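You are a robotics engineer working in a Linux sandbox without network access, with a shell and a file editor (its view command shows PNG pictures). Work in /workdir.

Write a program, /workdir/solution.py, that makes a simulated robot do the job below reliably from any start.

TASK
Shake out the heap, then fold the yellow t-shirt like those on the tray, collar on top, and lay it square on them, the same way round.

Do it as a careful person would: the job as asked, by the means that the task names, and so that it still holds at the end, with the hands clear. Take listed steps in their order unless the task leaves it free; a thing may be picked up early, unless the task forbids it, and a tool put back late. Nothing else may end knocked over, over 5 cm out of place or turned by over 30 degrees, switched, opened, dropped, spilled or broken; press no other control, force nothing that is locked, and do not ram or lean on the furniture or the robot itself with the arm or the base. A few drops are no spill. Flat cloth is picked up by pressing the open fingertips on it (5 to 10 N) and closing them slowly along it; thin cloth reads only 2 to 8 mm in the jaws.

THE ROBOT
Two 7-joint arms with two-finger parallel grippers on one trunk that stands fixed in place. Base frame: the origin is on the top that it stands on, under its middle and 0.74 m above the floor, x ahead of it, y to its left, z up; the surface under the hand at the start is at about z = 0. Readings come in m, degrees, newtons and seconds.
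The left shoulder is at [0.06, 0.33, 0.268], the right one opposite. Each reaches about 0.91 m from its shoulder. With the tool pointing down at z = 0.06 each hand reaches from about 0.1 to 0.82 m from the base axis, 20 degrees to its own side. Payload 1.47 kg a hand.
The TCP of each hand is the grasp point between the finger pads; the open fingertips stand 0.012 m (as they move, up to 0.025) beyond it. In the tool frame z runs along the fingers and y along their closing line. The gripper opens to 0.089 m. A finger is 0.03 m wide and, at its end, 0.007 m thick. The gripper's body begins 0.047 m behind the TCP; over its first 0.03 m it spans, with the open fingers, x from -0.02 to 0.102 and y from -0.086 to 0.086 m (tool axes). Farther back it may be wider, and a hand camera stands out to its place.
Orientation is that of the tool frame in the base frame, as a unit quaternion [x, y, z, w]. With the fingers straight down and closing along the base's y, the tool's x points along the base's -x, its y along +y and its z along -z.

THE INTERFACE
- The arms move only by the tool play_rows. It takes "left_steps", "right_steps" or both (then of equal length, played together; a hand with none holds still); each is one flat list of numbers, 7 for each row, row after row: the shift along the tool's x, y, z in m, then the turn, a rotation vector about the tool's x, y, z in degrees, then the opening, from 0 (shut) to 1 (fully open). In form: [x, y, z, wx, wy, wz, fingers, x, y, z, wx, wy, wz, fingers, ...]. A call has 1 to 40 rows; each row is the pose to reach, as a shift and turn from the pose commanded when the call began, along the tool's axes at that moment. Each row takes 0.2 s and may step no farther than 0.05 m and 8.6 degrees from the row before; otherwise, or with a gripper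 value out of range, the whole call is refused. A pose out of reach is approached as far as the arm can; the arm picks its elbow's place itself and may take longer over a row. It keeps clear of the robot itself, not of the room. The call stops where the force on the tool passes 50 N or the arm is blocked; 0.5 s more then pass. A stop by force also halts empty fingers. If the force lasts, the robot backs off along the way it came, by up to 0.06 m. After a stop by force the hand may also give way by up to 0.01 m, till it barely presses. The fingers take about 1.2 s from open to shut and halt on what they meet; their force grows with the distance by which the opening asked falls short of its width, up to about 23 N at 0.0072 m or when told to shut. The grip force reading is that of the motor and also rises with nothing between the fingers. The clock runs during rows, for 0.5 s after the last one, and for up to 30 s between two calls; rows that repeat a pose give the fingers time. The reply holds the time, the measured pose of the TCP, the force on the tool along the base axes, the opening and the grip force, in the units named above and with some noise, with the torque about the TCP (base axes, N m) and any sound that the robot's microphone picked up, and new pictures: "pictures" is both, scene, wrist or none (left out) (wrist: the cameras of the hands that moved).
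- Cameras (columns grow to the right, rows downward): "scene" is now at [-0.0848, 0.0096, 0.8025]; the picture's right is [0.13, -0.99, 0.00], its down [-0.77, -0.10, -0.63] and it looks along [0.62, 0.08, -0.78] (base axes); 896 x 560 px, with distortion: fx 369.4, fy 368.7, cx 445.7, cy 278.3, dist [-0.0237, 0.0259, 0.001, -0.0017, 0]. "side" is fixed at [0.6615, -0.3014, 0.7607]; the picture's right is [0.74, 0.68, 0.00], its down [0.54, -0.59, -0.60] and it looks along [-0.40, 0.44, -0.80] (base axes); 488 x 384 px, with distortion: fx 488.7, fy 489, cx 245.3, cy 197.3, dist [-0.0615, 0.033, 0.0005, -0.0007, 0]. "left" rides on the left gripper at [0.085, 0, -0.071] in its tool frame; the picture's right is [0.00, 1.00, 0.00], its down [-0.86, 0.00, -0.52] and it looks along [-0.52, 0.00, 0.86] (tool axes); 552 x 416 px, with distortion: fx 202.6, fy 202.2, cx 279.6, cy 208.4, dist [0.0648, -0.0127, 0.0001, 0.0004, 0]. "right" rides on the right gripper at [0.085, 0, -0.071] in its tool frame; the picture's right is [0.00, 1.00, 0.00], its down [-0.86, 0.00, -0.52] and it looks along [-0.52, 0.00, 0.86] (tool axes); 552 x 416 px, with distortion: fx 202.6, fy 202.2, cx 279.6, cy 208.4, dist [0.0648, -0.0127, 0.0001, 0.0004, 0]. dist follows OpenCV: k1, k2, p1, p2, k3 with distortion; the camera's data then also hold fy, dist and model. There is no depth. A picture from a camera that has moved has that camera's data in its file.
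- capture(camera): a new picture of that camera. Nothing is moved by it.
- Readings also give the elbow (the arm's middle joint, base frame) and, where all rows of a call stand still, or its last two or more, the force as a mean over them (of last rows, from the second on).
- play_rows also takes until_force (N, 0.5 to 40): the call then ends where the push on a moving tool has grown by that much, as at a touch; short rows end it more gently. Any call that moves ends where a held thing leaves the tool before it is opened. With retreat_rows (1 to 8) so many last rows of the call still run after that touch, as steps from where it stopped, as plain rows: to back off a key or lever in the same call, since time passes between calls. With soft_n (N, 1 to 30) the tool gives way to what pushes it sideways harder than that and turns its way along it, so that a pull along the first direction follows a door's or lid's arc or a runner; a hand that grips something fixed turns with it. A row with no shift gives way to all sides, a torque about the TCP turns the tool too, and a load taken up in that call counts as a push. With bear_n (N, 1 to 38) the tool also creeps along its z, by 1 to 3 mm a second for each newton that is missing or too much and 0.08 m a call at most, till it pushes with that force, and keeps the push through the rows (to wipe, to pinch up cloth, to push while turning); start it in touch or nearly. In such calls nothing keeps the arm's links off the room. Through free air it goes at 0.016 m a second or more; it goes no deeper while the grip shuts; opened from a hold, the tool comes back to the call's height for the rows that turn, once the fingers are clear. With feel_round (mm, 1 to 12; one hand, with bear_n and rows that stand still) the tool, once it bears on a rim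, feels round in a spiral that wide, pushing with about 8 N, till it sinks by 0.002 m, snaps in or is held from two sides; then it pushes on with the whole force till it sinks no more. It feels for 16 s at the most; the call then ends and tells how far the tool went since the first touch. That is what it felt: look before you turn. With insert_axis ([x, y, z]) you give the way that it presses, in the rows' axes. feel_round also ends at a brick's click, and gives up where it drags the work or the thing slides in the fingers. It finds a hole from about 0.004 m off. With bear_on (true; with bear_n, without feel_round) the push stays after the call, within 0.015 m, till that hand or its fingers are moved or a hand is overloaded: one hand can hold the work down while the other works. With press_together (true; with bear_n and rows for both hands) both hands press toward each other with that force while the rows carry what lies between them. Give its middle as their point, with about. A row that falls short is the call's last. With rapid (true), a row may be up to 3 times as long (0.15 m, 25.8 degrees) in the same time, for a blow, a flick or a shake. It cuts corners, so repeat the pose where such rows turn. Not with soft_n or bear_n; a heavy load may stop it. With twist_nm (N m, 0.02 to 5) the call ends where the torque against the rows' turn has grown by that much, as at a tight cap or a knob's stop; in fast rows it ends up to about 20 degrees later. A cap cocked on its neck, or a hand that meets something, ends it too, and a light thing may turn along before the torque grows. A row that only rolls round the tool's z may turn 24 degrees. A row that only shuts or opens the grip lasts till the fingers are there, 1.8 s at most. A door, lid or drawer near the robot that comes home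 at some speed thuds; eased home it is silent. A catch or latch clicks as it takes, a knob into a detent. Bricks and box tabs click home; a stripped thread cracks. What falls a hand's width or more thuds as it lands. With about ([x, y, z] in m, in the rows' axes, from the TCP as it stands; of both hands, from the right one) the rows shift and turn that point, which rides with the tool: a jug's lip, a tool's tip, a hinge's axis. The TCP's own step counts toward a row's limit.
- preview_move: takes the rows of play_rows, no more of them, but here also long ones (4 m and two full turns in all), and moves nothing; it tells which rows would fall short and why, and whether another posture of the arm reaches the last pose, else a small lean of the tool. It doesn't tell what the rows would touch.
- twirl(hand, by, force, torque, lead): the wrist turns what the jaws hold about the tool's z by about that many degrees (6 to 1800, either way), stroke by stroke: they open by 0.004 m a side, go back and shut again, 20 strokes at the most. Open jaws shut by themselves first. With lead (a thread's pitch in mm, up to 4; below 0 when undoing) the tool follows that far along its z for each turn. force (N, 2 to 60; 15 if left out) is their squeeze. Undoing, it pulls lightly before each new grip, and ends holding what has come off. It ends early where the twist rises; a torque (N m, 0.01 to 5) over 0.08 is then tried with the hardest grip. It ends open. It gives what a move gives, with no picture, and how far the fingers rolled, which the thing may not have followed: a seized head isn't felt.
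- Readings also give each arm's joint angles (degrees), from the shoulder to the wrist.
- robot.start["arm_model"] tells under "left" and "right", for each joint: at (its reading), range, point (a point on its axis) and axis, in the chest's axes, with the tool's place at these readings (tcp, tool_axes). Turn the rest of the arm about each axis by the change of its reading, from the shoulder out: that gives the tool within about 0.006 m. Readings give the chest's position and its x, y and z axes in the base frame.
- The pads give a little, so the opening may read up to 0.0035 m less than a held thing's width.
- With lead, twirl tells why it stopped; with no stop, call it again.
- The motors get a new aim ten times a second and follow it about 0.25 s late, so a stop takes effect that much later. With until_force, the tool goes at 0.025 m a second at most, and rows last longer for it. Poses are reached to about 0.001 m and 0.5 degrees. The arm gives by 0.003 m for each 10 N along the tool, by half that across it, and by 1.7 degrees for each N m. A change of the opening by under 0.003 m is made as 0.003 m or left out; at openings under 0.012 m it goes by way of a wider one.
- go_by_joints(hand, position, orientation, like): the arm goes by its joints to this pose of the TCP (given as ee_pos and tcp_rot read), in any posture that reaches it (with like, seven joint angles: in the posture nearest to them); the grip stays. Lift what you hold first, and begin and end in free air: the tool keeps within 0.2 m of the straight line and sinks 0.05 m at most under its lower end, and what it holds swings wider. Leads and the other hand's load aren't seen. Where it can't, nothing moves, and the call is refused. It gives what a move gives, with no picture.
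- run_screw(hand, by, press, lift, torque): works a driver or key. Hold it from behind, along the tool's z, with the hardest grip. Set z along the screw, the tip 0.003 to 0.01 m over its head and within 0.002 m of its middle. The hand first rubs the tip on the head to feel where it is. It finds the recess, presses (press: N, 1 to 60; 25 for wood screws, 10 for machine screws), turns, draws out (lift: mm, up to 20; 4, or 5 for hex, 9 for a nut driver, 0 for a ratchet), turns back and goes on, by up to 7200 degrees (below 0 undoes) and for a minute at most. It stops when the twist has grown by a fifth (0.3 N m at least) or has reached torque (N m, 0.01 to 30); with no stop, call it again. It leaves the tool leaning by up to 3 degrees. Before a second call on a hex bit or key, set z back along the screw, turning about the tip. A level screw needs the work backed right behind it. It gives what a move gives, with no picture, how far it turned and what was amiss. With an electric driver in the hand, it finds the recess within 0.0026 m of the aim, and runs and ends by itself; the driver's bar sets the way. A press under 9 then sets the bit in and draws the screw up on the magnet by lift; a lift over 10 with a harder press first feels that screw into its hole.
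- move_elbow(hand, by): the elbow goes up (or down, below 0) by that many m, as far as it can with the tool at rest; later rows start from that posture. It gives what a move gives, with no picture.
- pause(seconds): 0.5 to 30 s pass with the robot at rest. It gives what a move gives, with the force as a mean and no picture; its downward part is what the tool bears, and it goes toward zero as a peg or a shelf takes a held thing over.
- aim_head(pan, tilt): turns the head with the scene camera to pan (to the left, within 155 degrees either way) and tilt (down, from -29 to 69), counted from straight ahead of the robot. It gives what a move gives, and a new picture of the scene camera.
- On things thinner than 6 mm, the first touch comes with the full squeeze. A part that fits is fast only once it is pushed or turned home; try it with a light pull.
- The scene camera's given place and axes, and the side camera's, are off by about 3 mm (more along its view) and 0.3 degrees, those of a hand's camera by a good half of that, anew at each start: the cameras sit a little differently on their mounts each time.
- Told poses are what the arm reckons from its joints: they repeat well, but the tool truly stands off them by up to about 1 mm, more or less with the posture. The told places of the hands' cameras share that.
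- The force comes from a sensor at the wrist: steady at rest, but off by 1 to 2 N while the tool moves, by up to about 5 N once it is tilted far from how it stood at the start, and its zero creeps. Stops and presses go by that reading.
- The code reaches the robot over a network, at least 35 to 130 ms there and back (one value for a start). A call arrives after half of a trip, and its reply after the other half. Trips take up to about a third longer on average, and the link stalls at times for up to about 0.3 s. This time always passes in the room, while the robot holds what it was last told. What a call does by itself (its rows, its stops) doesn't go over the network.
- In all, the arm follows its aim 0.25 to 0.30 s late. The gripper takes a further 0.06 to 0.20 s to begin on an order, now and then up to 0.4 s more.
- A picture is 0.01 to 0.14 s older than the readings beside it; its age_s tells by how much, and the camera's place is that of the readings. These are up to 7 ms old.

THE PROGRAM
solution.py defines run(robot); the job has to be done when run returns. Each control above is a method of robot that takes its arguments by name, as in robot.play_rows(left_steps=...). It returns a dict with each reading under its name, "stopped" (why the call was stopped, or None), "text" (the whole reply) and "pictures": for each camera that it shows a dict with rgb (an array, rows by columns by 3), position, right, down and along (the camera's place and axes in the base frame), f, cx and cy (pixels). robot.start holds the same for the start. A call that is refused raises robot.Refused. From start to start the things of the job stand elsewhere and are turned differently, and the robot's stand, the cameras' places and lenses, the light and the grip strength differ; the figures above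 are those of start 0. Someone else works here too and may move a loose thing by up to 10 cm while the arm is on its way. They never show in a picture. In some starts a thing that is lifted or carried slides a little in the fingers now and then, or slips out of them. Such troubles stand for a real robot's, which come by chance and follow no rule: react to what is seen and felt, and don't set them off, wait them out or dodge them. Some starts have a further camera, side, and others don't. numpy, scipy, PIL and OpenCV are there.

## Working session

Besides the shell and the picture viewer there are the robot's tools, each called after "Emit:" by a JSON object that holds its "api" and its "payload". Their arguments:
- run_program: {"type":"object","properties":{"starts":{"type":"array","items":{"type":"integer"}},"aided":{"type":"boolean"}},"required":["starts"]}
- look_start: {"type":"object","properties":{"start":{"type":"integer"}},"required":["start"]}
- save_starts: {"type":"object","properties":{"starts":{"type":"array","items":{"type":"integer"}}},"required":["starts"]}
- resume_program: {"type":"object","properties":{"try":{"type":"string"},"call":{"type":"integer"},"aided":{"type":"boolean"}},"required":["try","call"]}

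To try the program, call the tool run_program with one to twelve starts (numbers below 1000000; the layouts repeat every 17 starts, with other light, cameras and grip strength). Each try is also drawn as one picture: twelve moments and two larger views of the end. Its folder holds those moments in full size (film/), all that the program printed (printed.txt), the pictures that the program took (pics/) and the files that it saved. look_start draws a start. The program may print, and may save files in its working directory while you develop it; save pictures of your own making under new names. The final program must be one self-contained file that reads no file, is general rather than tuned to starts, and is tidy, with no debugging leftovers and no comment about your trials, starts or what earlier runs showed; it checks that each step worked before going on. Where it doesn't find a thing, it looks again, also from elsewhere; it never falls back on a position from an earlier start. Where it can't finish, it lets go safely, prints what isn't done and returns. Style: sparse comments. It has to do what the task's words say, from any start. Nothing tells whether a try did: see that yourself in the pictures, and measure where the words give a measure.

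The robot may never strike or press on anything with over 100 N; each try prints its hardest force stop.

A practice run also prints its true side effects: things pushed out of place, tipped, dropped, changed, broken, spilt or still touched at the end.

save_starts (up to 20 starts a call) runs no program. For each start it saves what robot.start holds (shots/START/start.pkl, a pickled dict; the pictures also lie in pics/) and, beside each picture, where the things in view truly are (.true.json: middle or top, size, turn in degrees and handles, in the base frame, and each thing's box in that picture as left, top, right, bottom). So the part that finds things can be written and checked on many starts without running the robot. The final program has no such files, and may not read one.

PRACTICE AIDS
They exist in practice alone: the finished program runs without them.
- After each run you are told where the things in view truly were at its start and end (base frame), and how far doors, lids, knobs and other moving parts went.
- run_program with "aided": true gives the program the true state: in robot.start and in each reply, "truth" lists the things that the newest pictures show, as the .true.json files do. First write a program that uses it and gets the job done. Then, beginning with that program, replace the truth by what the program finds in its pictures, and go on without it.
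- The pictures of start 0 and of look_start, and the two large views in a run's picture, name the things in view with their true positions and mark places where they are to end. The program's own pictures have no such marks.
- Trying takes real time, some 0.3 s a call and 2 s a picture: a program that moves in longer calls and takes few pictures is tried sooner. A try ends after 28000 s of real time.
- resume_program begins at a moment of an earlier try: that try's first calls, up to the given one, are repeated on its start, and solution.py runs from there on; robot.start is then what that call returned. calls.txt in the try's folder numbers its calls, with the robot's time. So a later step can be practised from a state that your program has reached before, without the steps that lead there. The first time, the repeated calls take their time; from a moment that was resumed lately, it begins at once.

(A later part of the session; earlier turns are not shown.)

```bash
cd /workdir && cat src/i_job.py
```

```text
# ---------------------------------------------------------------- the job

ROUNDS = 16
PILE_TOP = 0.049
WORK_SPOT = np.array([0.35, 0.0])
HALVING = [(-0.144, 0.28), (-0.144, 0.237), (-0.084, 0.208), (0.006, 0.13), (0.076, 0.052), (0.105, 0.016)]
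TUCKING = np.array([(-0.055, 0.39), (-0.06, 0.33), (-0.135, 0.262), (-0.215, 0.197), (-0.15, 0.165), (-0.08, 0.075),
                    (-0.03, 0.032), (0, 0.015)])
TUCK_SHARES = np.array([1, 1, 1, 1, 1, 0.5, 0.2, 0])
HALVED_HALF, PACKET_HALF = np.array([0.125, 0.2]), np.array([0.122, 0.108])


def trailing(length, top):
    return [(-length, top), (-0.7 * length, 0.72 * min(top, 1.05 * length)), (0, 0.014)]


def outline(half, place):
    return placed(patch(-half[0], *half), place)


class Tuck(Carry):
    """Lifts the halved shirt along one side fold and lays it down there and back, so that both sides end underneath."""

    def __init__(self, points, centre, height=0.01, onto=0, widen=0.0):
        side = np.sign(local(points[0], centre)[1])
        outward = bearing(points[0] - points[1]) + 90 * side
        profile = TUCKING + np.c_[-widen * TUCK_SHARES, np.full(len(TUCKING), onto)]
        super().__init__(points, [[outward]] * 2, outward, profile, patch(-0.215, 0.02, 0.13), height=height,
                         gap=norm(points[0] - points[1]) + 0.005, rise=0.3, leeway=MODEST, on_tray=onto > 0)
        self.centre, self.turn = np.array([-0.102, local(centre, self.start)[1]]), -90 * side

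    def landing(self, places):
        """Where the shirt comes to lie if the hands let go at these places."""
        return at(placed([self.centre], places)[..., 0, :], places[..., 2] + self.turn)

    def release(self, landing):
        ahead = landing[2] - self.turn
        return np.r_[landing[:2] - turned(self.centre, ahead), ahead]


class Job:
    def __init__(self, robot):
        self.robot = robot
        chest = np.array(robot.start["chest position"], float)
        shoulders = {hand: chest + [0.06, SIDE[hand] * 0.33, 0] for hand in HANDS}
        self.room = Room(shoulders, *self.find_back_wall())
        self.arms = Arms(robot, self.room)
        self.places = self.expected = self.watched = self.top = self.home = None

    # Looking

    def find_back_wall(self):
        for pan in (None, 0, 35, -35):
            reply = self.robot.start if pan is None else self.robot.aim_head(pan=pan, tilt=55)
            clarity, facing, depth = find_table_edge(reply["pictures"]["scene"], np.arange(-21, 68, 1.5), (0.25, 1.1))
            log("wall", float(clarity), float(facing), float(depth))  # DEV
            if clarity > 0.1:
                return facing, depth
        raise Hopeless("the table's back edge was not found")

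    def picture(self, camera):
        reply = self.robot.capture(camera=camera)
        log("  picture", camera, [(t["name"][:6], t.get("own_corners"), t.get("neck"), t.get("lies_open"), t.get("top_z"), t["centre"], t.get("yaw")) for t in reply.get("truth") or [] if "towel" not in t["name"]])  # DEV
        return reply["pictures"][camera]

    def close_look(self, points):
        hand, pose = viewing_pose(self.room, self.arms.rest, points)
        self.arms.park([OTHER[hand]])
        self.arms.travel({hand: pose}, opening=1.0)
        return self.picture(hand)

    def look_at_tray(self, guess, height=PILE_TOP - 0.004):
        """Finds the tray and the pile on it; tells whether they are there."""
        for attempt in range(3):
            corners = placed(TRAY_CORNERS * (1 + 0.2 * attempt), np.r_[guess, self.room.facing][:3])
            picture = self.close_look(at(corners, 0.02))
            view = View(picture, guess, 0.3, height)
            for mask in view.blobs(least=0.015):
                bunting, flags = find_bunting(view, mask)
                if flags.mean() < 0.8 or norm(bunting[:2] - guess[:2]) > 0.1:
                    continue
                tray, sides = find_tray(picture, bunting)
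                log("tray", tray, sides, "bunting", bunting, flags)  # DEV
                if min(sides[:2].max(), sides[2:].max()) > 0.4:
                    self.room.tray, self.top = tray, Folded(Region(mask, view.origin, view.cell), bunting)
                    log("pile", self.top.place, self.top.length, self.top.width, self.top.off_centre, self.top.skew)  # DEV
                    return True
            if not view.blobs():
                return False
            guess = min((view.points[mask].mean(0) for mask in view.blobs()), key=lambda p: norm(p - guess[:2]))
        return False

    def find_tray_again(self):
        if not self.look_at_tray(self.room.tray):
            raise Hopeless("the tray is no longer seen")

    def survey(self):
        room = self.room
        self.arms.draw_in()
        pictures = [self.robot.aim_head(pan=pan, tilt=60)["pictures"]["scene"] for pan in (-100, -55, 0)]
        right, front = (max(find_table_edge(picture, [room.facing - turn], depths) for picture in pictures)
                        for turn, depths in ((90, (0.6, 1.3)), (180, (0.55 - room.depth, 1.0 - room.depth))))
        log("edges", np.array(right), np.array(front))  # DEV
        room.right_end = right[2] if right[0] > 0.05 else room.right_end
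        room.front = -front[2] if front[0] > 0.05 else room.front
        room.note_blind_spots(np.array(pictures[-1]["position"]), self.arms.rest)
        self.places = places_on_table(room)
        views = [View(picture, (0.3, -0.25), 0.7, 0.04, 0.004) for picture in pictures]
        spots = [view.points[mask].mean(0) for view in views for mask in view.blobs(self.off_table(view), 0.002)]
        log("spots", np.array(spots))  # DEV
        around = [room.shoulders["right"][:2] + 0.28 * heading(azimuth) for azimuth in (-70, -120, -20)]
        rightmost = sorted(spots, key=lambda spot: spot[1])
        if not any(self.look_at_tray(spot) for spot in rightmost[:1] + around + rightmost[1:]):
            raise Hopeless("the tray with the folded shirts was not found")

    def off_table(self, view):
        return view.points @ self.room.normal > self.room.depth + 0.1

    def tray_cover(self, view):
        return view.covered(np.vstack([at(placed(TRAY_CORNERS, self.room.tray), 0),
                                       at(placed(TRAY_CORNERS * [0.9, 1], self.room.tray), PILE_TOP + 0.004)]))

    def cloth_in(self, view):
        """The shirt's silhouette, the place of its print and how well each flag of that is seen."""
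        masks = view.blobs(self.off_table(view) | self.tray_cover(view))
        if self.expected is None:
            masks = sorted(masks, key=lambda mask: norm(view.points[mask].mean(0) - self.room.tray[:2]) < 0.2)
        else:
            masks = sorted(masks, key=lambda mask: norm(view.points[mask] - self.expected).min() > 0.1)
        if not masks:
            return None
        region = Region(masks[0], view.origin, view.cell)
        bunting, flags = find_bunting(view, masks[0])
        log("cloth", region.centre, "area", region.area / SHIRT_AREA, "bunting", bunting, flags)  # DEV
        self.expected, self.watched = region.centre, view
        return region, bunting, flags

    def look(self):
        """The shirt's silhouette from the head, and its print if that shows."""
        self.arms.park()
        for pan in (None, -40, 35, 0):
            picture = self.picture("scene") if pan is None else self.robot.aim_head(pan=pan, tilt=60)["pictures"]["scene"]
            found = self.cloth_in(View(picture, (0.35, -0.15), 0.65, 0.004, 0.0025))
            if found:
                region, bunting, flags = found
                return region, bunting if flags.mean() > 0.55 else None
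        raise Hopeless("the shirt is nowhere to be seen")

    def look_at_folded(self, place, half, height):
        for margin in (0.02, 0.08):
            view = View(self.close_look(at(outline(half + margin, place), height)), place, 0.4, height)
            found = self.cloth_in(view)
            if found is None:
                break
            region, bunting, flags = found
            if norm(region.centre - place[:2]) < 0.04 or margin > 0.02:
                if flags.min() < 0.6:
                    break
                shirt = Folded(region, bunting)
                log("oblong", shirt.place, "size", shirt.length, shirt.width, "bulge", shirt.bulge, "off", shirt.off_centre, "skew", shirt.skew)  # DEV
                return shirt
            place = np.r_[region.centre, place[2]]
        raise Setback("the folded shirt does not show its print")

    def has_moved(self, region):
        """Whether cloth now shows where there was bare wood beside the shirt."""
        view = View(self.picture("scene"), region.centre, 0.42, 0.012, 0.004)
        was_bare = self.watched.values(ndimage.binary_erosion(self.watched.wood, iterations=3), view.points) > 0.5
        beside = np.abs(region.distance(view.points) - 0.08) < 0.055
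        new = view.yellow & was_bare & beside & ~self.tray_cover(view) & ~self.off_table(view)
        log("  new cloth", new.sum() * view.cell ** 2 * 1e4)  # DEV
        return new.sum() * view.cell ** 2 > 0.0012

    # Choosing a hold

    def choose(self, options):
        """The best of these carries, each given with a penalty, extra costs of places and a follow-up cost."""
        best = None
        for penalty, carry, extra, follow_up in sorted(options, key=lambda option: option[0]):
            if best is None or penalty + 1 < best.cost:
                choice = carry.choose(self.room, self.arms.rest, self.places, extra, follow_up)
                best = cheapest([best, choice and choice._replace(cost=choice.cost + penalty)])
        return best

    def pair_effort(self, points):
        return pair_effort(self.room, placed(points, self.places))

    def pinch_cost(self, points, closing):
        """The cost of pinching these two points of what is laid down, as a function of its place."""
        def cost(place):
            return min(Plan(self.room, {hand: pinching_way(point, 0.008, place[2] + closing + 90)
                                        for hand, point in zip(hands, placed(points, place))},
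                            {hand: [0, 180] for hand in HANDS}).cost for hands in (HANDS, HANDS[::-1]))
        return cost

    def hang_by_middle(self, region, height):
        point = region.points[region.distance(region.points[::20]).argmin() * 20]
        point = point - 0.4 * height * unit(point - HEAD_POST[1, :2])
        return self.choose([(0, Carry(point, [[0, 45, 90, 135]], 0, trailing(0.5, 0.5), patch(-0.5, 0, 0.09), height=height,
                                      heaped=height > 0.05),
                             self.pair_effort([[-0.46, 0], [-0.02, 0]]), None)])

    def hang_by_tip(self, region, tip):
        """One hand lets the shirt hang and lays it out long, its lowest tip trailing."""
        point, outward = region.inside_tip(tip)
        return self.choose((8 * (0.6 - length), Carry(point, [[outward, outward + 90]], 0, trailing(length, 0.56), patch(-length, 0, 0.09)),
                            self.pair_effort([[0.04 - length, 0], [-0.02, 0]]), None) for length in (0.6, 0.54))

    def hang_by_ends(self, region, ends, bearings_tried):
        """Both hands take two far tips; the shirt falls open along the line between them."""
        points, outward = zip(*map(region.inside_tip, ends))
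        next_hold = sum(self.pair_effort([[-0.29, 0], [-0.02, end]]) for end in (0.25, -0.25)) / 2
        next_hold += sum(0.7 * (np.abs(wrap(self.places[:, 2] - tried)) < 40) for tried in bearings_tried)
        return self.choose(
            (15 * (0.36 - length), Carry(points, [[a, a + 90] for a in outward], bearing(points[0] - points[1]) + side,
                                         [(-length, 0.4)] + trailing(length, 0.31), patch(-0.33, 0.01, 0.27), gap=0.54),
             next_hold, self.pinch_cost([[0.015, 0.26], [0.015, -0.26]], 45))
            for side, length in itertools.product((90, -90), (0.36, 0.3, 0.24)))

    def hang_by_side(self, fit, previous, sure_of_face):
        """Both hands take a shoulder and the hem corner below it, to lay the shirt flat, turned over or not."""
        options = []
        held = previous and np.sign(local(previous.place, fit.shape)[1])
        overlaid = held if previous and previous.carry.leaves_flap else None
        for side, over in itertools.product((1, -1), (False, True)):
            found = fit.side_grips(side)
            if found is None or (side == overlaid and not over):
                continue
            points, error = found
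            outward = bearing(points[0] - points[1]) + 90 * side
            wrong_face = (over == (fit.bunting is not None)) * (6 if sure_of_face else 1.5)
            flap = over and side != overlaid
            next_hold, closing = ([[-0.01, 0], [-0.29, 0]], 90) if not wrong_face else ([[-0.045, 0.205], [-0.045, -0.205]], 0)
            options += [(error + wrong_face + 2 * (side == held) + (22 if flap else 14) * (0.39 - length),
                         Carry(points, [outward + np.array([0, 35, -35])] * 2, outward + 180 * over,
                               [(-length, 0.43)] + trailing(length, 0.37), patch(-length, 0.02, 0.24), gap=0.425,
                               leaves_flap=flap),
                         self.pair_effort(next_hold), self.pinch_cost(next_hold, closing)) for length in (0.39, 0.35, 0.31, 0.27, 0.23)]
        return self.choose(options)

    def hang_by_waist(self, fit, narrowest):
        """Both hands take the side edges half way down, to lay the shirt down folded in half, chest up."""
        points = fit.waist_grips(narrowest)
        if points is None:
            return None
        collar = bearing(points[1] - points[0]) - 90
        carry = Carry(points, [[collar]] * 2, collar + 180, HALVING, patch(-0.125, 0.125, 0.18),
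                      gap=norm(points[0] - points[1]) + 0.005, rise=0.15, leeway=MODEST, pace=0.035)
        holds = [[[-0.08, y], [0.1, y]] for y in (SIDE_FOLD, -SIDE_FOLD)]
        return self.choose([(0, carry, sum(map(self.pair_effort, holds)) / 2,
                             lambda place: min(self.pinch_cost(hold, 90)(place) for hold in holds))])

    def next_hold(self, region, bunting, history):
        """What to do next with a shirt that looks like this, and how."""
        last, previous = history[-1] if history else (None, None)
        spreads = sum(1 for _ in itertools.takewhile(lambda step: step[0] == "side", reversed(history)))
        bearings = previous.place[2] + np.array([90 * previous.carry.sides[0], 0]) if spreads else None
        fit = ShirtFit(region, bunting, bearings) if region.area > 0.42 * SHIRT_AREA else None
        ends = region.ends()
        log("fit", fit and fit.shape, fit and fit.error, "length", norm(ends[0] - ends[1]))  # DEV
        known = fit and fit.error < (1.25 if spreads else 0.85) and last != "tip"
        if known and spreads and bunting is not None and region.area > 0.8 * SHIRT_AREA and fit.error < 0.8:
            yield "waist", self.hang_by_waist(fit, 0.304 if spreads == 1 else 0.285)
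        if known and spreads < 4:
            yield "side", self.hang_by_side(fit, previous if spreads else None, spreads and region.area > 0.75 * SHIRT_AREA)
        repeated = [step[0] for step in history[-2:]] == ["ends"] * 2
        if norm(ends[0] - ends[1]) > 0.47 and (last == "tip" or known) and not repeated:
            yield "ends", self.hang_by_ends(region, fit.diagonal() if known else ends,
                                            [choice.place[2] for kind, choice in history if kind == "ends"])
        if last is None and region.area < 0.25 * SHIRT_AREA:
            yield "heap", self.hang_by_middle(region, 0.055)
        trail = placed([previous.carry.profile[0] * [1, 0]], previous.place)[0] if last in ("heap", "tip") else WORK_SPOT
        for tip in sorted(ends, key=lambda end: norm(end - trail)):
            yield "tip", self.hang_by_tip(region, tip)
        yield "middle", self.hang_by_middle(region, 0.02)

    # Handling

    def perform(self, choice, region, widest=None, shake=False):
        if choice is None:
            raise Setback("the hands cannot reach the shirt as it lies")
        arms, carry, hands, plan = self.arms, choice.carry, choice.hands, choice.plan
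        log("carry", hands, "from", carry.points, "to", choice.place, "travel", carry.profile[0, 0], "cost", choice.cost, plan.cost)  # DEV
        arms.travel({**{hand: arms.rest[hand] for hand in HANDS if not arms.resting(hand)},
                     **{hand: plan.pose(hand, HOVER) for hand in hands}}, 1.0 if carry.heaped else 0.42)
        if region and self.has_moved(region):
            raise Missed("the shirt was moved")
        arms.play(plan.leg(HOVER, PINCH, hands))
        if carry.heaped:
            arms.set_opening(hands, 0.0)
        else:
            arms.pinch(hands)
        if not all(map(arms.holds, hands)):
            arms.set_opening(hands, 0.42)
            arms.play({hand: plan.pose(hand, HOVER) for hand in hands})
            raise Missed("the fingers caught no cloth")
        arms.play(plan.leg(PINCH, HANG, hands), step=carry.pace)
        arms.check_hold(hands)
        if widest:
            arms.stretch(widest)
        if shake:
            arms.shake(hands)
        arms.check_hold(hands)
        self.picture("scene")  # DEV
        laying, down = carry.plan_laying(self.room, arms.poses(), hands, choice.place), len(carry.profile)
        arms.play(laying.leg(0, down, hands), step=0.03)
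        arms.check_hold(hands)
        arms.set_opening(hands, 0.35)
        arms.play(laying.leg(down, down + 1, hands))
        self.expected = placed(carry.footprint, choice.place).mean(0)

    def slide_tray(self, goal, keep_clear=None):
        """Slides the tray by its rim till it stands at the goal."""
        arms, room = self.arms, self.room
        for _ in range(6):
            if norm(room.tray[:2] - goal[:2]) < 0.015 and abs(wrap(room.tray[2] - goal[2])) < 5:
                return
            haul = next(filter(None, (plan_haul(room, arms.rest, room.tray, goal, keep_clear, tightest)
                                      for tightest in (0.8, 1.1, 1.4))), None)
            if haul is None:
                break
            hand, plan = haul.hand, haul.plan
            log("haul", hand, haul.end, room.tray, goal, haul.cost)  # DEV
            arms.park([OTHER[hand]])
            arms.travel({hand: plan.pose(hand, 0)}, 0.25)
            self.check_rim(hand, haul.end)
            if abs(local(placed([[haul.end * RIM, 0]], room.tray), haul.path[0])[0, 0] - haul.end * RIM) > 0.008:
                continue
            arms.play(plan.leg(0, 1, [hand]), step=0.03)
            arms.set_opening([hand], 0.0)
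            if 0.002 < arms.reading[hand + "_gripper_width"] < 0.012:
                self.home = room.tray if self.home is None else self.home
                try:
                    arms.play(plan.leg(1, len(haul.path), [hand]), step=0.025)
                except Setback:
                    pass
                tip = arms.pose(hand)
                room.tray = min(haul.path, key=lambda place: norm(placed([[haul.end * RIM, 0]], place)[0] - tip[:2]))
            arms.set_opening([hand], 0.25)
            arms.play({hand: raised(arms.pose(hand), 0.11)})
            self.check_rim(hand, haul.end)
        raise Hopeless("the tray could not be slid to its place")

    def check_rim(self, hand, end):
        """Corrects the tray's place by the camera of the hand that hovers over one of its ends."""
        seen, sides = find_tray(self.picture(hand), self.room.tray)
        log("rim", seen, local(seen, self.room.tray), sides)  # DEV
        if sides[int(end < 0)] > 0.35:
            self.room.tray = seen
        else:
            self.find_tray_again()

    # The steps

    def make_room(self, region):
        """Slides the tray aside if it stands where the shirt is to be spread."""
        room = self.room
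        if box_distance(WORK_SPOT, room.tray, TRAY_HALF) > 0.38:
            return
        turns = np.abs(wrap(self.places[:, 2] - room.tray[2]))
        places = self.places[(turns < 70) & (norm(self.places[:, :2] - WORK_SPOT) > 0.5) & (self.places[:, 1] < 0)]
        costs = (price(room.crowding(placed(TRAY_EDGE, places), tray=False).max(-1)) + (wrap(places[:, 2] - room.tray[2]) / 60) ** 2
                 + 12 * short_of(norm(placed(TRAY_EDGE, places) - WORK_SPOT).min(-1), 0.48)
                 + norm(places[:, :2] - room.tray[:2]))
        for place in places[np.argsort(costs)[:30:2]]:
            if plan_haul(room, self.arms.rest, room.tray, place, region.outline[::8]):
                return self.slide_tray(place, region.outline[::8])

    def shake_out_and_halve(self):
        """Works on the shirt till it lies flat and face up, then folds it in half."""
        history = []
        for _ in range(ROUNDS):
            region, bunting = self.look()
            kind, choice = next((step for step in self.next_hold(region, bunting, history) if step[1]), (None, None))
            log("step", kind)  # DEV
            try:
                if kind == "waist":
                    self.perform(choice, region, choice.carry.span + 0.03)
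                    return choice.place + [0, 0, 180]
                self.perform(choice, region, {"ends": 0.59, "side": 0.48}.get(kind), shake=True)
                history.append((kind, choice))
            except Setback as trouble:
                log("setback", str(trouble))  # DEV
                self.arms.withdraw()
                if not isinstance(trouble, Missed):
                    history.append(("middle", choice))
                    self.expected = None
        raise Hopeless("the shirt could not be shaken out flat")

    def plan_stacking(self, tuck, shirt, tries=24):
        """Where the tray has to stand for this carry to lay the shirt from its place on the pile."""
        room, trays = self.room, tuck.landing(self.places)
        turns = np.abs(wrap(trays[:, 2] - room.tray[2]))
        kept = (turns < 150) & (np.abs(wrap(trays[:, 2] - shirt[2])) < 110) & (box_distance(trays, shirt, PACKET_HALF) > 0.13)
        edges = placed(TRAY_EDGE, trays[kept])
        extra = (price(strain(box_distance(edges, shirt, PACKET_HALF).min(-1), 0.05, 0.02)) + (turns[kept] / 120) ** 2
                 + price(room.crowding(edges, tray=False).max(-1)) + norm(trays[kept, :2] - room.tray[:2]))

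        def hauling(place):
            haul = plan_haul(room, self.arms.rest, room.tray, tuck.landing(place), outline(PACKET_HALF, shirt))
            return 10 * haul.cost if haul else INFEASIBLE

        return tuck.choose(room, self.arms.rest, self.places[kept], extra, hauling, tries)

    def fold_sides(self, place):
        shirt = self.look_at_folded(place, HALVED_HALF, 0.01)
        if not (0.215 < shirt.length < 0.275 and abs(shirt.skew) < 10 and np.abs(shirt.sides[1:4]).min() > 0.13):
            raise Setback("the shirt is not folded in half neatly")
        options = []
        for side in (1, -1):
            tuck = Tuck(shirt.grips(side), shirt.place, widen=0.025)
            sleeve_hidden = (side * shirt.sides).max() < 0.18
            hold = np.array([[-0.005, -0.088 * side], [-0.005, 0.088 * side]])

            def stacking(place, tuck=tuck, hold=hold):
                packet = tuck.landing(place)
                choice = self.plan_stacking(Tuck(placed(hold, place), packet, onto=PILE_TOP), packet, 8)
                return 20 * choice.cost if choice else INFEASIBLE

            leaves_room = -2 * np.clip(norm(tuck.landing(self.places)[:, :2] - self.room.tray[:2]), 0, 0.75)
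            options.append((3 * sleeve_hidden - 2, tuck, self.pair_effort(hold) + leaves_room, stacking))
        choice = self.choose(options)
        self.perform(choice, shirt.region, choice and choice.carry.span + 0.02)
        return choice.carry.landing(choice.place)

    def look_at_packet(self, place):
        packet = self.look_at_folded(place, PACKET_HALF, 0.018)
        if not (0.215 < packet.length < 0.275 and 0.18 < packet.width < 0.25 and abs(packet.off_centre) < 0.025):
            raise Setback("the shirt is not folded to the size of the others")
        return packet

    def onto_pile(self, tucks, aim):
        return cheapest(tuck.choose(self.room, self.arms.rest, tuck.release(aim)[None]) for tuck in tucks)

    def stack(self, place):
        """Slides the tray to where both hands reach it and lays the folded shirt on the pile; tells where that is."""
        for _ in range(3):
            packet = self.look_at_packet(place)
            place, tucks = packet.place, [Tuck(packet.grips(side), packet.place, onto=PILE_TOP) for side in (1, -1)]
            if self.onto_pile(tucks, self.room.tray):
                self.find_tray_again()
                pile = self.room.tray + 0.6 * wrap(self.top.place - self.room.tray)
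                choice = self.onto_pile(tucks, pile)
                if choice:
                    self.perform(choice, packet.region, choice.carry.span + 0.02)
                    return packet, pile
            choice = cheapest(self.plan_stacking(tuck, place) for tuck in tucks)
            if choice is None:
                break
            self.slide_tray(choice.carry.landing(choice.place), outline(PACKET_HALF, place))
        raise Setback("there is no room for the tray beside the folded shirt")

    def square_up(self, packet, pile):
        """Checks how the shirt lies on the pile, and lays it anew if it is not square on it."""
        for attempt in range(3):
            view = View(self.close_look(at(outline(PACKET_HALF + 0.025, pile), 0.06)), pile, 0.3, PILE_TOP + 0.015)
            mask = view.blobs()[0]
            top = Folded(Region(mask, view.origin, view.cell), find_bunting(view, mask)[0])
            points = local(top.region.points, pile)
            log("stacked", "x", np.percentile(points[:, 0], [0.3, 99.7]), "y", np.percentile(points[:, 1], [0.3, 99.7]), "print", local(top.bunting, pile), float(wrap(top.bunting[2] - pile[2])), "was", local(packet.bunting, packet.place))  # DEV
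            return

    def patiently(self, step, argument):
        for _ in range(2):
            try:
                return step(argument)
            except Missed as trouble:
                log("setback", str(trouble))  # DEV
                self.arms.withdraw()
        return step(argument)

    def work(self):
        self.survey()
        for _ in range(1):
            try:
                self.make_room(self.look()[0])
                place = self.patiently(self.fold_sides, self.shake_out_and_halve())
                return self.square_up(*self.patiently(self.stack, place))
            except Setback as trouble:
                log("setback", str(trouble))  # DEV
                self.arms.withdraw()
        raise Hopeless("the shirt is not folded neatly on the pile")

    def put_tray_back(self):
        if self.home is not None:
            self.slide_tray(self.home)


def run(robot):
    job = Job(robot)
    for step in (job.work, job.put_tray_back, job.arms.park):
        try:
            step()
        except (Hopeless, Setback) as reason:
            print("Not done:", reason)
            log("NOT DONE", str(reason))  # DEV
            job.arms.withdraw()
    job.picture("scene")  # DEV
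```

```bash
cd /workdir && cat late.py top.py summ.py exp.py tail.py; ls runs | tail -30
```

```text
"""late.py RUN starts: per start: flat look, halved, hanging, packet (top views in the print's frame)"""
import sys,re,cv2,numpy as np,os
from geo import loadpic
from prog import *
from view import events,tile
S=300
def top(e,h):
    p=loadpic(e['f']); p={x:np.array(v) if isinstance(v,list) else v for x,v in p.items()}
    pl=np.array(eval(re.search(r'bunting (\[.*?\])',[l for l in e['l'] if l.startswith('cloth')][0]).group(1))); cell=0.46/S
    g=(S/2-np.moveaxis(np.indices((S,S)),0,-1))*cell
    o=cv2.remap(p['rgb'],project(p,at(placed(g.reshape(-1,2),pl).reshape(S,S,2),h)),None,cv2.INTER_CUBIC)[...,::-1].copy()
    px=lambda q:(S/2-local(np.array(q),pl)[::-1]/cell).round().astype(int)
    t=e['n']
    for y in [t for t in eval(e['l'][0].split(' ',4)[4]) if t[0]=='yellow']:
        t+=' z%.3f'%y[4]
        for q,c in zip(y[1],'HHSS'): cv2.putText(o,c,px(q)+[-4,4],0,0.4,(200,0,200),1)
    for l in e['l']:
        if l.startswith('carry'):
            for q in eval(re.search(r'from (\[\[.*?\]\])',l).group(1)): cv2.circle(o,px(q),3,(255,0,0),-1)
    cv2.putText(o,t,(2,14),0,0.5,(0,0,0),3,cv2.LINE_AA); cv2.putText(o,t,(2,14),0,0.5,(255,255,255),1,cv2.LINE_AA); return o
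def hang(e): return cv2.resize(cv2.imread(e['f'])[:480,208:688],(S,S),interpolation=cv2.INTER_AREA)
if __name__=='__main__':
    rows=[]
    for n in sys.argv[2:]:
        ev=events(f'runs/{sys.argv[1]}_start{n}'); k=[i for i,e in enumerate(ev) if 'step waist\n' in e['l']][int(os.environ.get('I',-1))]
        T=[tile(ev[k],S,0.33)]; cv2.putText(T[0],n,(2,S-6),0,0.7,(0,0,255),2)
        for i,e in enumerate(ev[k+1:],k+1):
            if 'scene' not in e['f'] and any(l.startswith('cloth') for l in e['l']): T.append(top(e,0.014))
            elif 'scene' in e['f'] and len(e['l'])>1 and e['l'][1].startswith('    '): T.append(hang(e))
        T=T[:6]; rows.append(np.hstack(T+[T[0]*0]*(6-len(T))))
    cv2.imwrite('pics/t.png',np.vstack(rows))
"""top.py RUN starts: last close looks at the pile, redrawn in the true frame of its top shirt"""
import sys,re,glob,os,cv2,numpy as np
from geo import loadpic
from prog import *
from view import events
def pile_tile(e,h,S=440,cell=0.0008,label=''):
    tr=eval(e['l'][0].split(' ',4)[4]); P=[t for t in tr if t[0]=='folded']
    if not P: return None
    t=max(P,key=lambda t:t[5][2]); pl=np.r_[t[5][:2],t[6]+90]
    p=loadpic(e['f']); p={x:np.array(v) if isinstance(v,list) else v for x,v in p.items()}
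    g=(S/2-np.moveaxis(np.indices((S,S)),0,-1))*cell
    o=cv2.remap(p['rgb'],project(p,at(placed(g.reshape(-1,2),pl).reshape(S,S,2),h)),None,cv2.INTER_CUBIC)[...,::-1].copy()
    for m,c in ((0,(255,0,0)),(0.025,(0,0,255)),(-0.025,(0,0,255))):
        a=np.array([0.1075+m,0.122+m])/cell; cv2.rectangle(o,(S/2-a).round().astype(int),(S/2+a).round().astype(int),c,1)
    y=[t for t in tr if t[0]=='yellow']
    if y: cv2.circle(o,(S/2-local(np.array(y[0][2]),pl)[::-1]/cell).round().astype(int),4,(0,160,0),-1); cv2.circle(o,(S/2-local(np.array(y[0][5]),pl)[::-1]/cell).round().astype(int),4,(160,0,160),-1); label+=' z%.3f'%y[0][4]
    cv2.circle(o,(S/2-local(p['position'],pl)[::-1]/cell).round().astype(int),6,(0,0,0),1)
    cv2.putText(o,label,(4,16),0,0.55,(0,0,0),3,cv2.LINE_AA); cv2.putText(o,label,(4,16),0,0.55,(255,255,255),1,cv2.LINE_AA)
    return o
if __name__=='__main__':
    T=[]; K=int(os.environ.get('K',1))
    for n in sys.argv[2:]:
        ev=[e for e in events(f'runs/{sys.argv[1]}_start{n}') if len(e['l'])>1 and e['l'][1].startswith(('tray','stacked')) and 'scene' not in e['f']]
        for e in ev[-K:]:
            o=pile_tile(e,float(os.environ.get('H',0.062)),label=n+':'+e['n'])
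            if o is not None: T.append(o)
    C=min(4,len(T)); T+=[T[0]*0]*(-len(T)%C); cv2.imwrite('pics/t.png',np.vstack([np.hstack(T[i:i+C]) for i in range(0,len(T),C)]))
import sys,re,glob
for d in sorted(glob.glob(f'runs/{sys.argv[1]}_start*'),key=lambda d:int(d.split('start')[1])):
    n=int(d.split('start')[1])
    if sys.argv[2:] and str(n) not in sys.argv[2:]: continue
    out=[]
    for l in open(d+'/log.txt'):
        l=l.strip()
        if l.startswith('step'): out.append(l[5:])
        elif l.startswith(('setback','NOT')): out.append('<'+l[8:60]+'>')
        elif l.startswith('oblong'): m=re.match(r'oblong .* size (\S+) (\S+) bulge (\S+) off (\S+) skew (\S+)',l); out.append('[%s x %s b%s o%s s%.0f]'%(*m.groups()[:4],float(m.group(5))))
        elif l.startswith('haul'): out.append('haul')
        elif l.startswith('stacked'): out.append('\n      '+l)
        elif l.startswith('short'): out.append('SHORT')
        elif l.startswith('travel') and float(l.split()[1])>=200: out.append('BADTRAVEL')
        elif 'stopped' in l and 'as much as' not in l: out.append('STOP:'+l.split('stopped')[1][:45])
    print(n,f'({n%17})',' '.join(out))
"""exp.py RUN start call tail.py : solution.py = dev build + a job rebuilt from that try's log + the tail"""
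import sys,re
from build import build
from view import events
run,n,call,tail=sys.argv[1:5]; d=f'runs/{run}_start{n}'
L=open(d+'/log.txt').read(); w=re.findall(r'^wall \S+ (\S+) (\S+)',L,re.M)[-1]; e=eval(re.search(r'^edges (\[.*?\]) (\[.*?\])',L,re.M).expand(r'[\1,\2]'))
upto=''.join(l for ev in events(d) if int(ev['n'])<=int(call) for l in ev['l'])
trays=re.findall(r'^(?:tray|rim) (\[.*?\])',upto,re.M); hauls=re.findall(r'^haul \w+ \S+ (\[.*?\])',upto,re.M)
head=f'''

def begin(robot):
    j=Job.__new__(Job); j.robot=robot
    j.room=r=Room({{h:np.array([0.06,SIDE[h]*0.33,0.268]) for h in HANDS}},{w[0]},{w[1]}); r.right_end={e[0][2]}; r.front={-e[1][2]}; r.tray=np.array({trays[-1]})
    j.arms=Arms(robot,r); j.arms.reading=robot.pause(seconds=0.5); r.note_blind_spots(np.array([-0.085,0,0.8]),j.arms.rest); j.places=places_on_table(r)
    j.expected=j.watched=j.top=None; j.home={'np.array('+hauls[0]+')' if hauls else None}
    log("wall",0.3,{w[0]},{w[1]}); log("edges",{e[0]},{e[1]}); log("  picture"); robot.capture(camera="scene"); log("tray",r.tray)
    return j
'''
open('solution.py','w').write(build()+head+open(tail).read())
def run(robot):
    j=begin(robot)
    region,b=j.look(); choice=j.hang_by_waist(ShirtFit(region,b)); j.perform(choice,region,choice.carry.span+0.03)
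    place=j.patiently(j.fold_sides,choice.place+[0,0,180])
    packet=j.patiently(j.stack,place)
    j.picture("scene"); j.picture("side") if "side" in robot.start["pictures"] else 0
    j.square_up(packet)
021_start14
021_start16
021_start2
021_start3
021_start4
021_start5
021_start6
021_start8
022_start0
022_start1
022_start10
022_start13
022_start14
022_start16
022_start2
022_start4
022_start5
022_start8
023_start2
024_start2
025_start11
025_start15
025_start18
025_start22
025_start25
025_start3
025_start33
025_start6
025_start7
025_start9
```

```bash
cd /workdir && python3 summ.py 025; grep -v "^    " runs/025_start18/log.txt | tail -50 | cut -c1-420
```

```text
3 (3) haul heap tip ends <the fingers caught no cloth> ends side waist [0.24 x 0.379 b0.038 o-0.016 s1] [0.242 x 0.209 b0.014 o0.019 s3] haul [0.243 x 0.207 b0.013 o0.019 s2] 
      stacked x [-0.128, 0.112] y [-0.093, 0.123] print [0.018, 0.009] -4.417 was [0.022, -0.019] haul STOP: in row 9 (right hand): the held thing left t SHORT haul STOP: in row 14 (right hand): the held thing left  SHORT haul
6 (6) haul heap tip ends ends side waist [0.24 x 0.393 b0.033 o0.021 s5] [0.238 x 0.182 b0.006 o0.013 s9] haul [0.239 x 0.183 b0.005 o0.013 s9] 
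      stacked x [-0.118, 0.118] y [-0.102, 0.117] print [0.008, 0.018] -5.128 was [0.008, -0.013] haul
7 (7) heap tip ends side waist [0.245 x 0.391 b0.028 o0.012 s1] [0.273 x 0.206 b0.015 o-0.001 s-15] haul [0.273 x 0.207 b0.015 o-0.0 s-15] 
      stacked x [-0.136, 0.128] y [-0.093, 0.124] print [0.036, 0.023] 3.086 was [0.032, 0.0] haul
9 (9) heap tip ends ends side ends ends side side waist [0.24 x 0.375 b0.034 o0.029 s-2] [0.239 x 0.204 b0.011 o0.007 s-4] haul [0.237 x 0.205 b0.011 o0.008 s-4] 
      stacked x [-0.119, 0.119] y [-0.096, 0.123] print [0.014, 0.017] -0.435 was [0.013, -0.008] haul haul haul haul haul haul < the tray could not be slid to its place>
11 (11) haul heap tip ends side waist [0.241 x 0.39 b0.035 o-0.02 s5] <the folded shirt does not show its print> < the shirt is not folded neatly on the pile> haul
15 (15) haul heap tip ends side waist [0.262 x 0.417 b0.038 o0.009 s2] [0.281 x 0.201 b0.015 o0.002 s-7] <the shirt is not folded to the size of the others> < the shirt is not folded neatly on the pile> haul
18 (1) heap tip ends side waist [0.237 x 0.409 b0.032 o0.009 s2] [0.237 x 0.22 b0.005 o-0.01 s3] haul [0.237 x 0.221 b0.005 o-0.01 s2] 
      stacked x [-0.125, 0.108] y [-0.096, 0.122] print [0.013, 0.028] -0.145 was [0.018, 0.01] haul
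22 (5) heap tip ends side waist BADTRAVEL [0.237 x 0.351 b0.018 o0.017 s4] BADTRAVEL SHORT <the left hand did not get where it should> BADTRAVEL < the shirt is not folded neatly on the pile>
25 (8) heap tip ends tip ends tip ends side side side side ends side side waist [0.246 x 0.345 b0.015 o0.013 s-4] [0.259 x 0.179 b0.01 o0.016 s3] <the shirt is not folded to the size of the others> < the shirt is not folded neatly on the pile>
33 (16) heap tip ends STOP: in row 6 (right hand): the held thing left t STOP: in row 6 (right hand): the held thing left t SHORT <the left hand did not get where it should> tip <the cloth is not in the fingers> tip ends <the fingers caught no cloth> ends side side side side ends tip ends side side < the shirt could not be shaken out flat>
  picture scene [('yellow', [[0.446, -0.108, 0.062], [0.173, 0.042, 0.049], [0.147, 0.033, 0.112], [0.481, -0.159, 0.128]], [0.298, -0.075, 0.051], 0.11, 0.287, [0.297, -0.072, 0.172], None)]
  travel 0.5
  travel 0.2
  picture right [('yellow', [[0.467, -0.097, 0.001], [0.171, 0.049, 0.006], [0.19, 0.113, 0.001], [0.546, -0.043, 0.001]], [0.314, -0.048, 0.002], 0.5, 0.035, [0.374, 0.06, 0.007], None)]
cloth [0.371, 0.06] area 0.539 bunting [0.357, 0.048, 239.206] [1.1419999599456787, 1.1440000534057617, 1.1540000438690186, 1.1330000162124634, 1.1460000276565552]
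oblong [0.364, 0.06, 240.353] size 0.237 0.409 bulge 0.032 off 0.009 skew 2.294
carry ('right', 'left') from [[0.42, -0.055], [0.506, 0.097]] to [0.501, 0.168, -0.25] travel -0.08 cost -1.937 2.551
  travel 0.4
  picture scene [('yellow', [[0.467, -0.097, 0.001], [0.171, 0.049, 0.006], [0.19, 0.113, 0.001], [0.546, -0.043, 0.001]], [0.314, -0.048, 0.002], 0.5, 0.035, [0.374, 0.06, 0.007], None)]
  new cloth 0.0
  picture scene [('yellow', [[0.426, 0.053, 0.327], [0.435, 0.058, 0.115], [0.414, 0.143, 0.046], [0.463, 0.135, 0.242]], [0.418, 0.033, 0.302], 0.09, 0.402, [0.419, 0.159, 0.267], None)]
  travel 0.3
  travel 0.1
  picture left [('yellow', [[0.448, 0.049, 0.002], [0.379, 0.062, 0.001], [0.414, 0.143, 0.001], [0.371, 0.132, 0.008]], [0.416, 0.034, 0.002], 0.3, 0.045, [0.407, 0.16, 0.011], None), ('folded', None, None, None, None, [0.137, -0.548, 0.039], -87.0), ('folded', None, None, None, None, [0.147, -0.541, 0.018], -89.0), ('cream ', None, None, None, None, [0.142, -0.545, 0.006], -88.0)]
cloth [0.407, 0.15] area 0.305 bunting [0.416, 0.131, 267.783] [1.1200000047683716, 1.1239999532699585, 1.1480000019073486, 1.1080000400543213, 1.1349999904632568]
oblong [0.406, 0.149, 269.354] size 0.237 0.22 bulge 0.005 off -0.01 skew 3.143
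haul right 1 [0.145, -0.547, 2.278] [0.436, -0.213, -60.25] 0.303
  travel 0.0
  travel 0.1
  picture right [('yellow', [[0.448, 0.049, 0.002], [0.379, 0.062, 0.001], [0.414, 0.143, 0.001], [0.371, 0.132, 0.008]], [0.416, 0.034, 0.002], 0.3, 0.045, [0.407, 0.16, 0.011], None), ('folded', None, None, None, None, [0.137, -0.548, 0.039], -87.0), ('folded', None, None, None, None, [0.147, -0.541, 0.018], -89.0), ('cream ', None, None, None, None, [0.142, -0.545, 0.006], -88.0)]
rim [0.139, -0.542, 2.028] [-0.005, 0.005] [0.7850000262260437, 0.07400000095367432, 0.9139999747276306, 0.08699999749660492]
  picture right [('yellow', [[0.448, 0.049, 0.002], [0.379, 0.062, 0.001], [0.414, 0.143, 0.001], [0.371, 0.132, 0.008]], [0.416, 0.034, 0.002], 0.3, 0.045, [0.407, 0.16, 0.011], None), ('folded', None, None, None, None, [0.433, -0.21, 0.039], -148.0), ('folded', None, None, None, None, [0.442, -0.216, 0.018], -151.0), ('cream ', None, None, None, None, [0.438, -0.214, 0.006], -150.0)]
rim [0.437, -0.208, -59.75] [-0.004, 0.003] [0.7129999995231628, 0.09200000017881393, 0.9589999914169312, 0.12300000339746475]
  travel 0.2
  travel 0.0
  picture left [('yellow', [[0.448, 0.049, 0.002], [0.379, 0.062, 0.001], [0.414, 0.143, 0.001], [0.371, 0.132, 0.008]], [0.416, 0.034, 0.002], 0.3, 0.045, [0.407, 0.16, 0.011], None), ('folded', None, None, None, None, [0.433, -0.21, 0.039], -148.0), ('folded', None, None, None, None, [0.442, -0.216, 0.018], -151.0), ('cream ', None, None, None, None, [0.438, -0.214, 0.006], -150.0)]
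cloth [0.407, 0.15] area 0.304 bunting [0.416, 0.131, 267.714] [1.11899995803833, 1.121000051498413, 1.1469999551773071, 1.0980000495910645, 1.1349999904632568]
oblong [0.406, 0.149, 268.845] size 0.237 0.221 bulge 0.005 off -0.01 skew 2.262
  travel 0.0
  travel 0.1
  picture right [('yellow', [[0.448, 0.049, 0.002], [0.379, 0.062, 0.001], [0.414, 0.143, 0.001], [0.371, 0.132, 0.008]], [0.416, 0.034, 0.002], 0.3, 0.045, [0.407, 0.16, 0.011], None), ('folded', None, None, None, None, [0.433, -0.21, 0.039], -148.0), ('folded', None, None, None, None, [0.442, -0.216, 0.018], -151.0), ('cream ', None, None, None, None, [0.438, -0.214, 0.006], -150.0)]
tray [0.438, -0.206, 300.309] [0.9850000143051147, 0.6439999938011169, 0.9470000267028809, 0.46399998664855957] bunting [0.442, -0.203, 302.909] [1.1349999904632568, 1.1299999952316284, 1.1549999713897705, 1.1039999723434448, 1.1360000371932983]
pile [0.435, -0.205, 301.013] 0.226 0.205 -0.007 -3.792
carry ('right', 'left') from [[0.505, 0.071], [0.502, 0.251]] to [0.519, -0.144, 390.732] travel -0.055 cost 0.484 2.784
  travel 0.1
  picture scene [('yellow', [[0.448, 0.049, 0.002], [0.379, 0.062, 0.001], [0.414, 0.143, 0.001], [0.371, 0.132, 0.008]], [0.416, 0.034, 0.002], 0.3, 0.045, [0.407, 0.16, 0.011], None), ('folded', None, None, None, None, [0.433, -0.21, 0.039], -148.0), ('folded', None, None, None, None, [0.442, -0.216, 0.018], -151.0), ('cream ', None, None, None, None, [0.438, -0.214, 0.006], -150.0)]
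  new cloth 0.32
  picture scene [('yellow', [[0.528, -0.264, 0.376], [0.531, -0.236, 0.161], [0.477, -0.175, 0.099], [0.501, -0.18, 0.284]], [0.531, -0.277, 0.355], 0.08, 0.457, [0.467, -0.17, 0.321], None), ('folded', None, None, None, None, [0.433, -0.21, 0.039], -148.0), ('folded', None, None, None, None, [0.442, -0.216, 0.018], -151.0)]
  travel 0.4
  travel 0.1
  picture right [('yellow', [[0.533, -0.268, 0.051], [0.48, -0.266, 0.051], [0.474, -0.179, 0.05], [0.455, -0.222, 0.065]], [0.52, -0.291, 0.051], 0.28, 0.103, [0.446, -0.187, 0.061], None), ('folded', None, None, None, None, [0.433, -0.21, 0.039], -148.0), ('folded', None, None, None, None, [0.442, -0.216, 0.018], -151.0), ('cream ', None, None, None, None, [0.438, -0.214, 0.006], -150.0)]
stacked x [-0.125, 0.108] y [-0.096, 0.122] print [0.013, 0.028] -0.145 was [0.018, 0.01]
haul right 1 [0.438, -0.206, 300.309] [0.139, -0.542, 2.028] 0.341
  travel 0.3
  picture right [('yellow', [[0.533, -0.268, 0.051], [0.48, -0.266, 0.051], [0.474, -0.179, 0.05], [0.455, -0.222, 0.065]], [0.52, -0.291, 0.051], 0.28, 0.103, [0.446, -0.187, 0.061], None), ('folded', None, None, None, None, [0.433, -0.21, 0.039], -148.0), ('folded', None, None, None, None, [0.442, -0.216, 0.018], -151.0), ('cream ', None, None, None, None, [0.438, -0.214, 0.006], -150.0)]
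rim [0.437, -0.211, 301.559] [0.003, -0.004] [0.7799999713897705, 0.05299999937415123, 0.19699999690055847, 0.12099999934434891]
  picture right [('yellow', [[0.234, -0.487, 0.051], [0.208, -0.533, 0.051], [0.129, -0.497, 0.05], [0.158, -0.533, 0.065]], [0.249, -0.51, 0.051], 0.28, 0.102, [0.122, -0.525, 0.061], None), ('folded', None, None, None, None, [0.137, -0.548, 0.039], -87.0), ('folded', None, None, None, None, [0.148, -0.541, 0.018], -89.0), ('cream ', None, None, None, None, [0.142, -0.545, 0.006], -88.0)]
rim [0.141, -0.544, 363.528] [0.001, -0.002] [0.8799999952316284, 0.035999998450279236, 0.19699999690055847, 0.11400000005960464]
  travel 0.1
  picture scene [('yellow', [[0.234, -0.487, 0.051], [0.208, -0.533, 0.051], [0.129, -0.497, 0.05], [0.158, -0.533, 0.065]], [0.249, -0.51, 0.051], 0.28, 0.102, [0.122, -0.525, 0.061], None), ('folded', None, None, None, None, [0.137, -0.548, 0.039], -87.0), ('folded', None, None, None, None, [0.148, -0.541, 0.018], -89.0), ('cream ', None, None, None, None, [0.142, -0.545, 0.006], -88.0)]
```

```bash
cd /workdir && python3 late.py 025 3 7 11 15 18 && cp pics/t.png pics/t1.png && python3 top.py 025 3 6 7 9 18
```

```text
(no output)
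```

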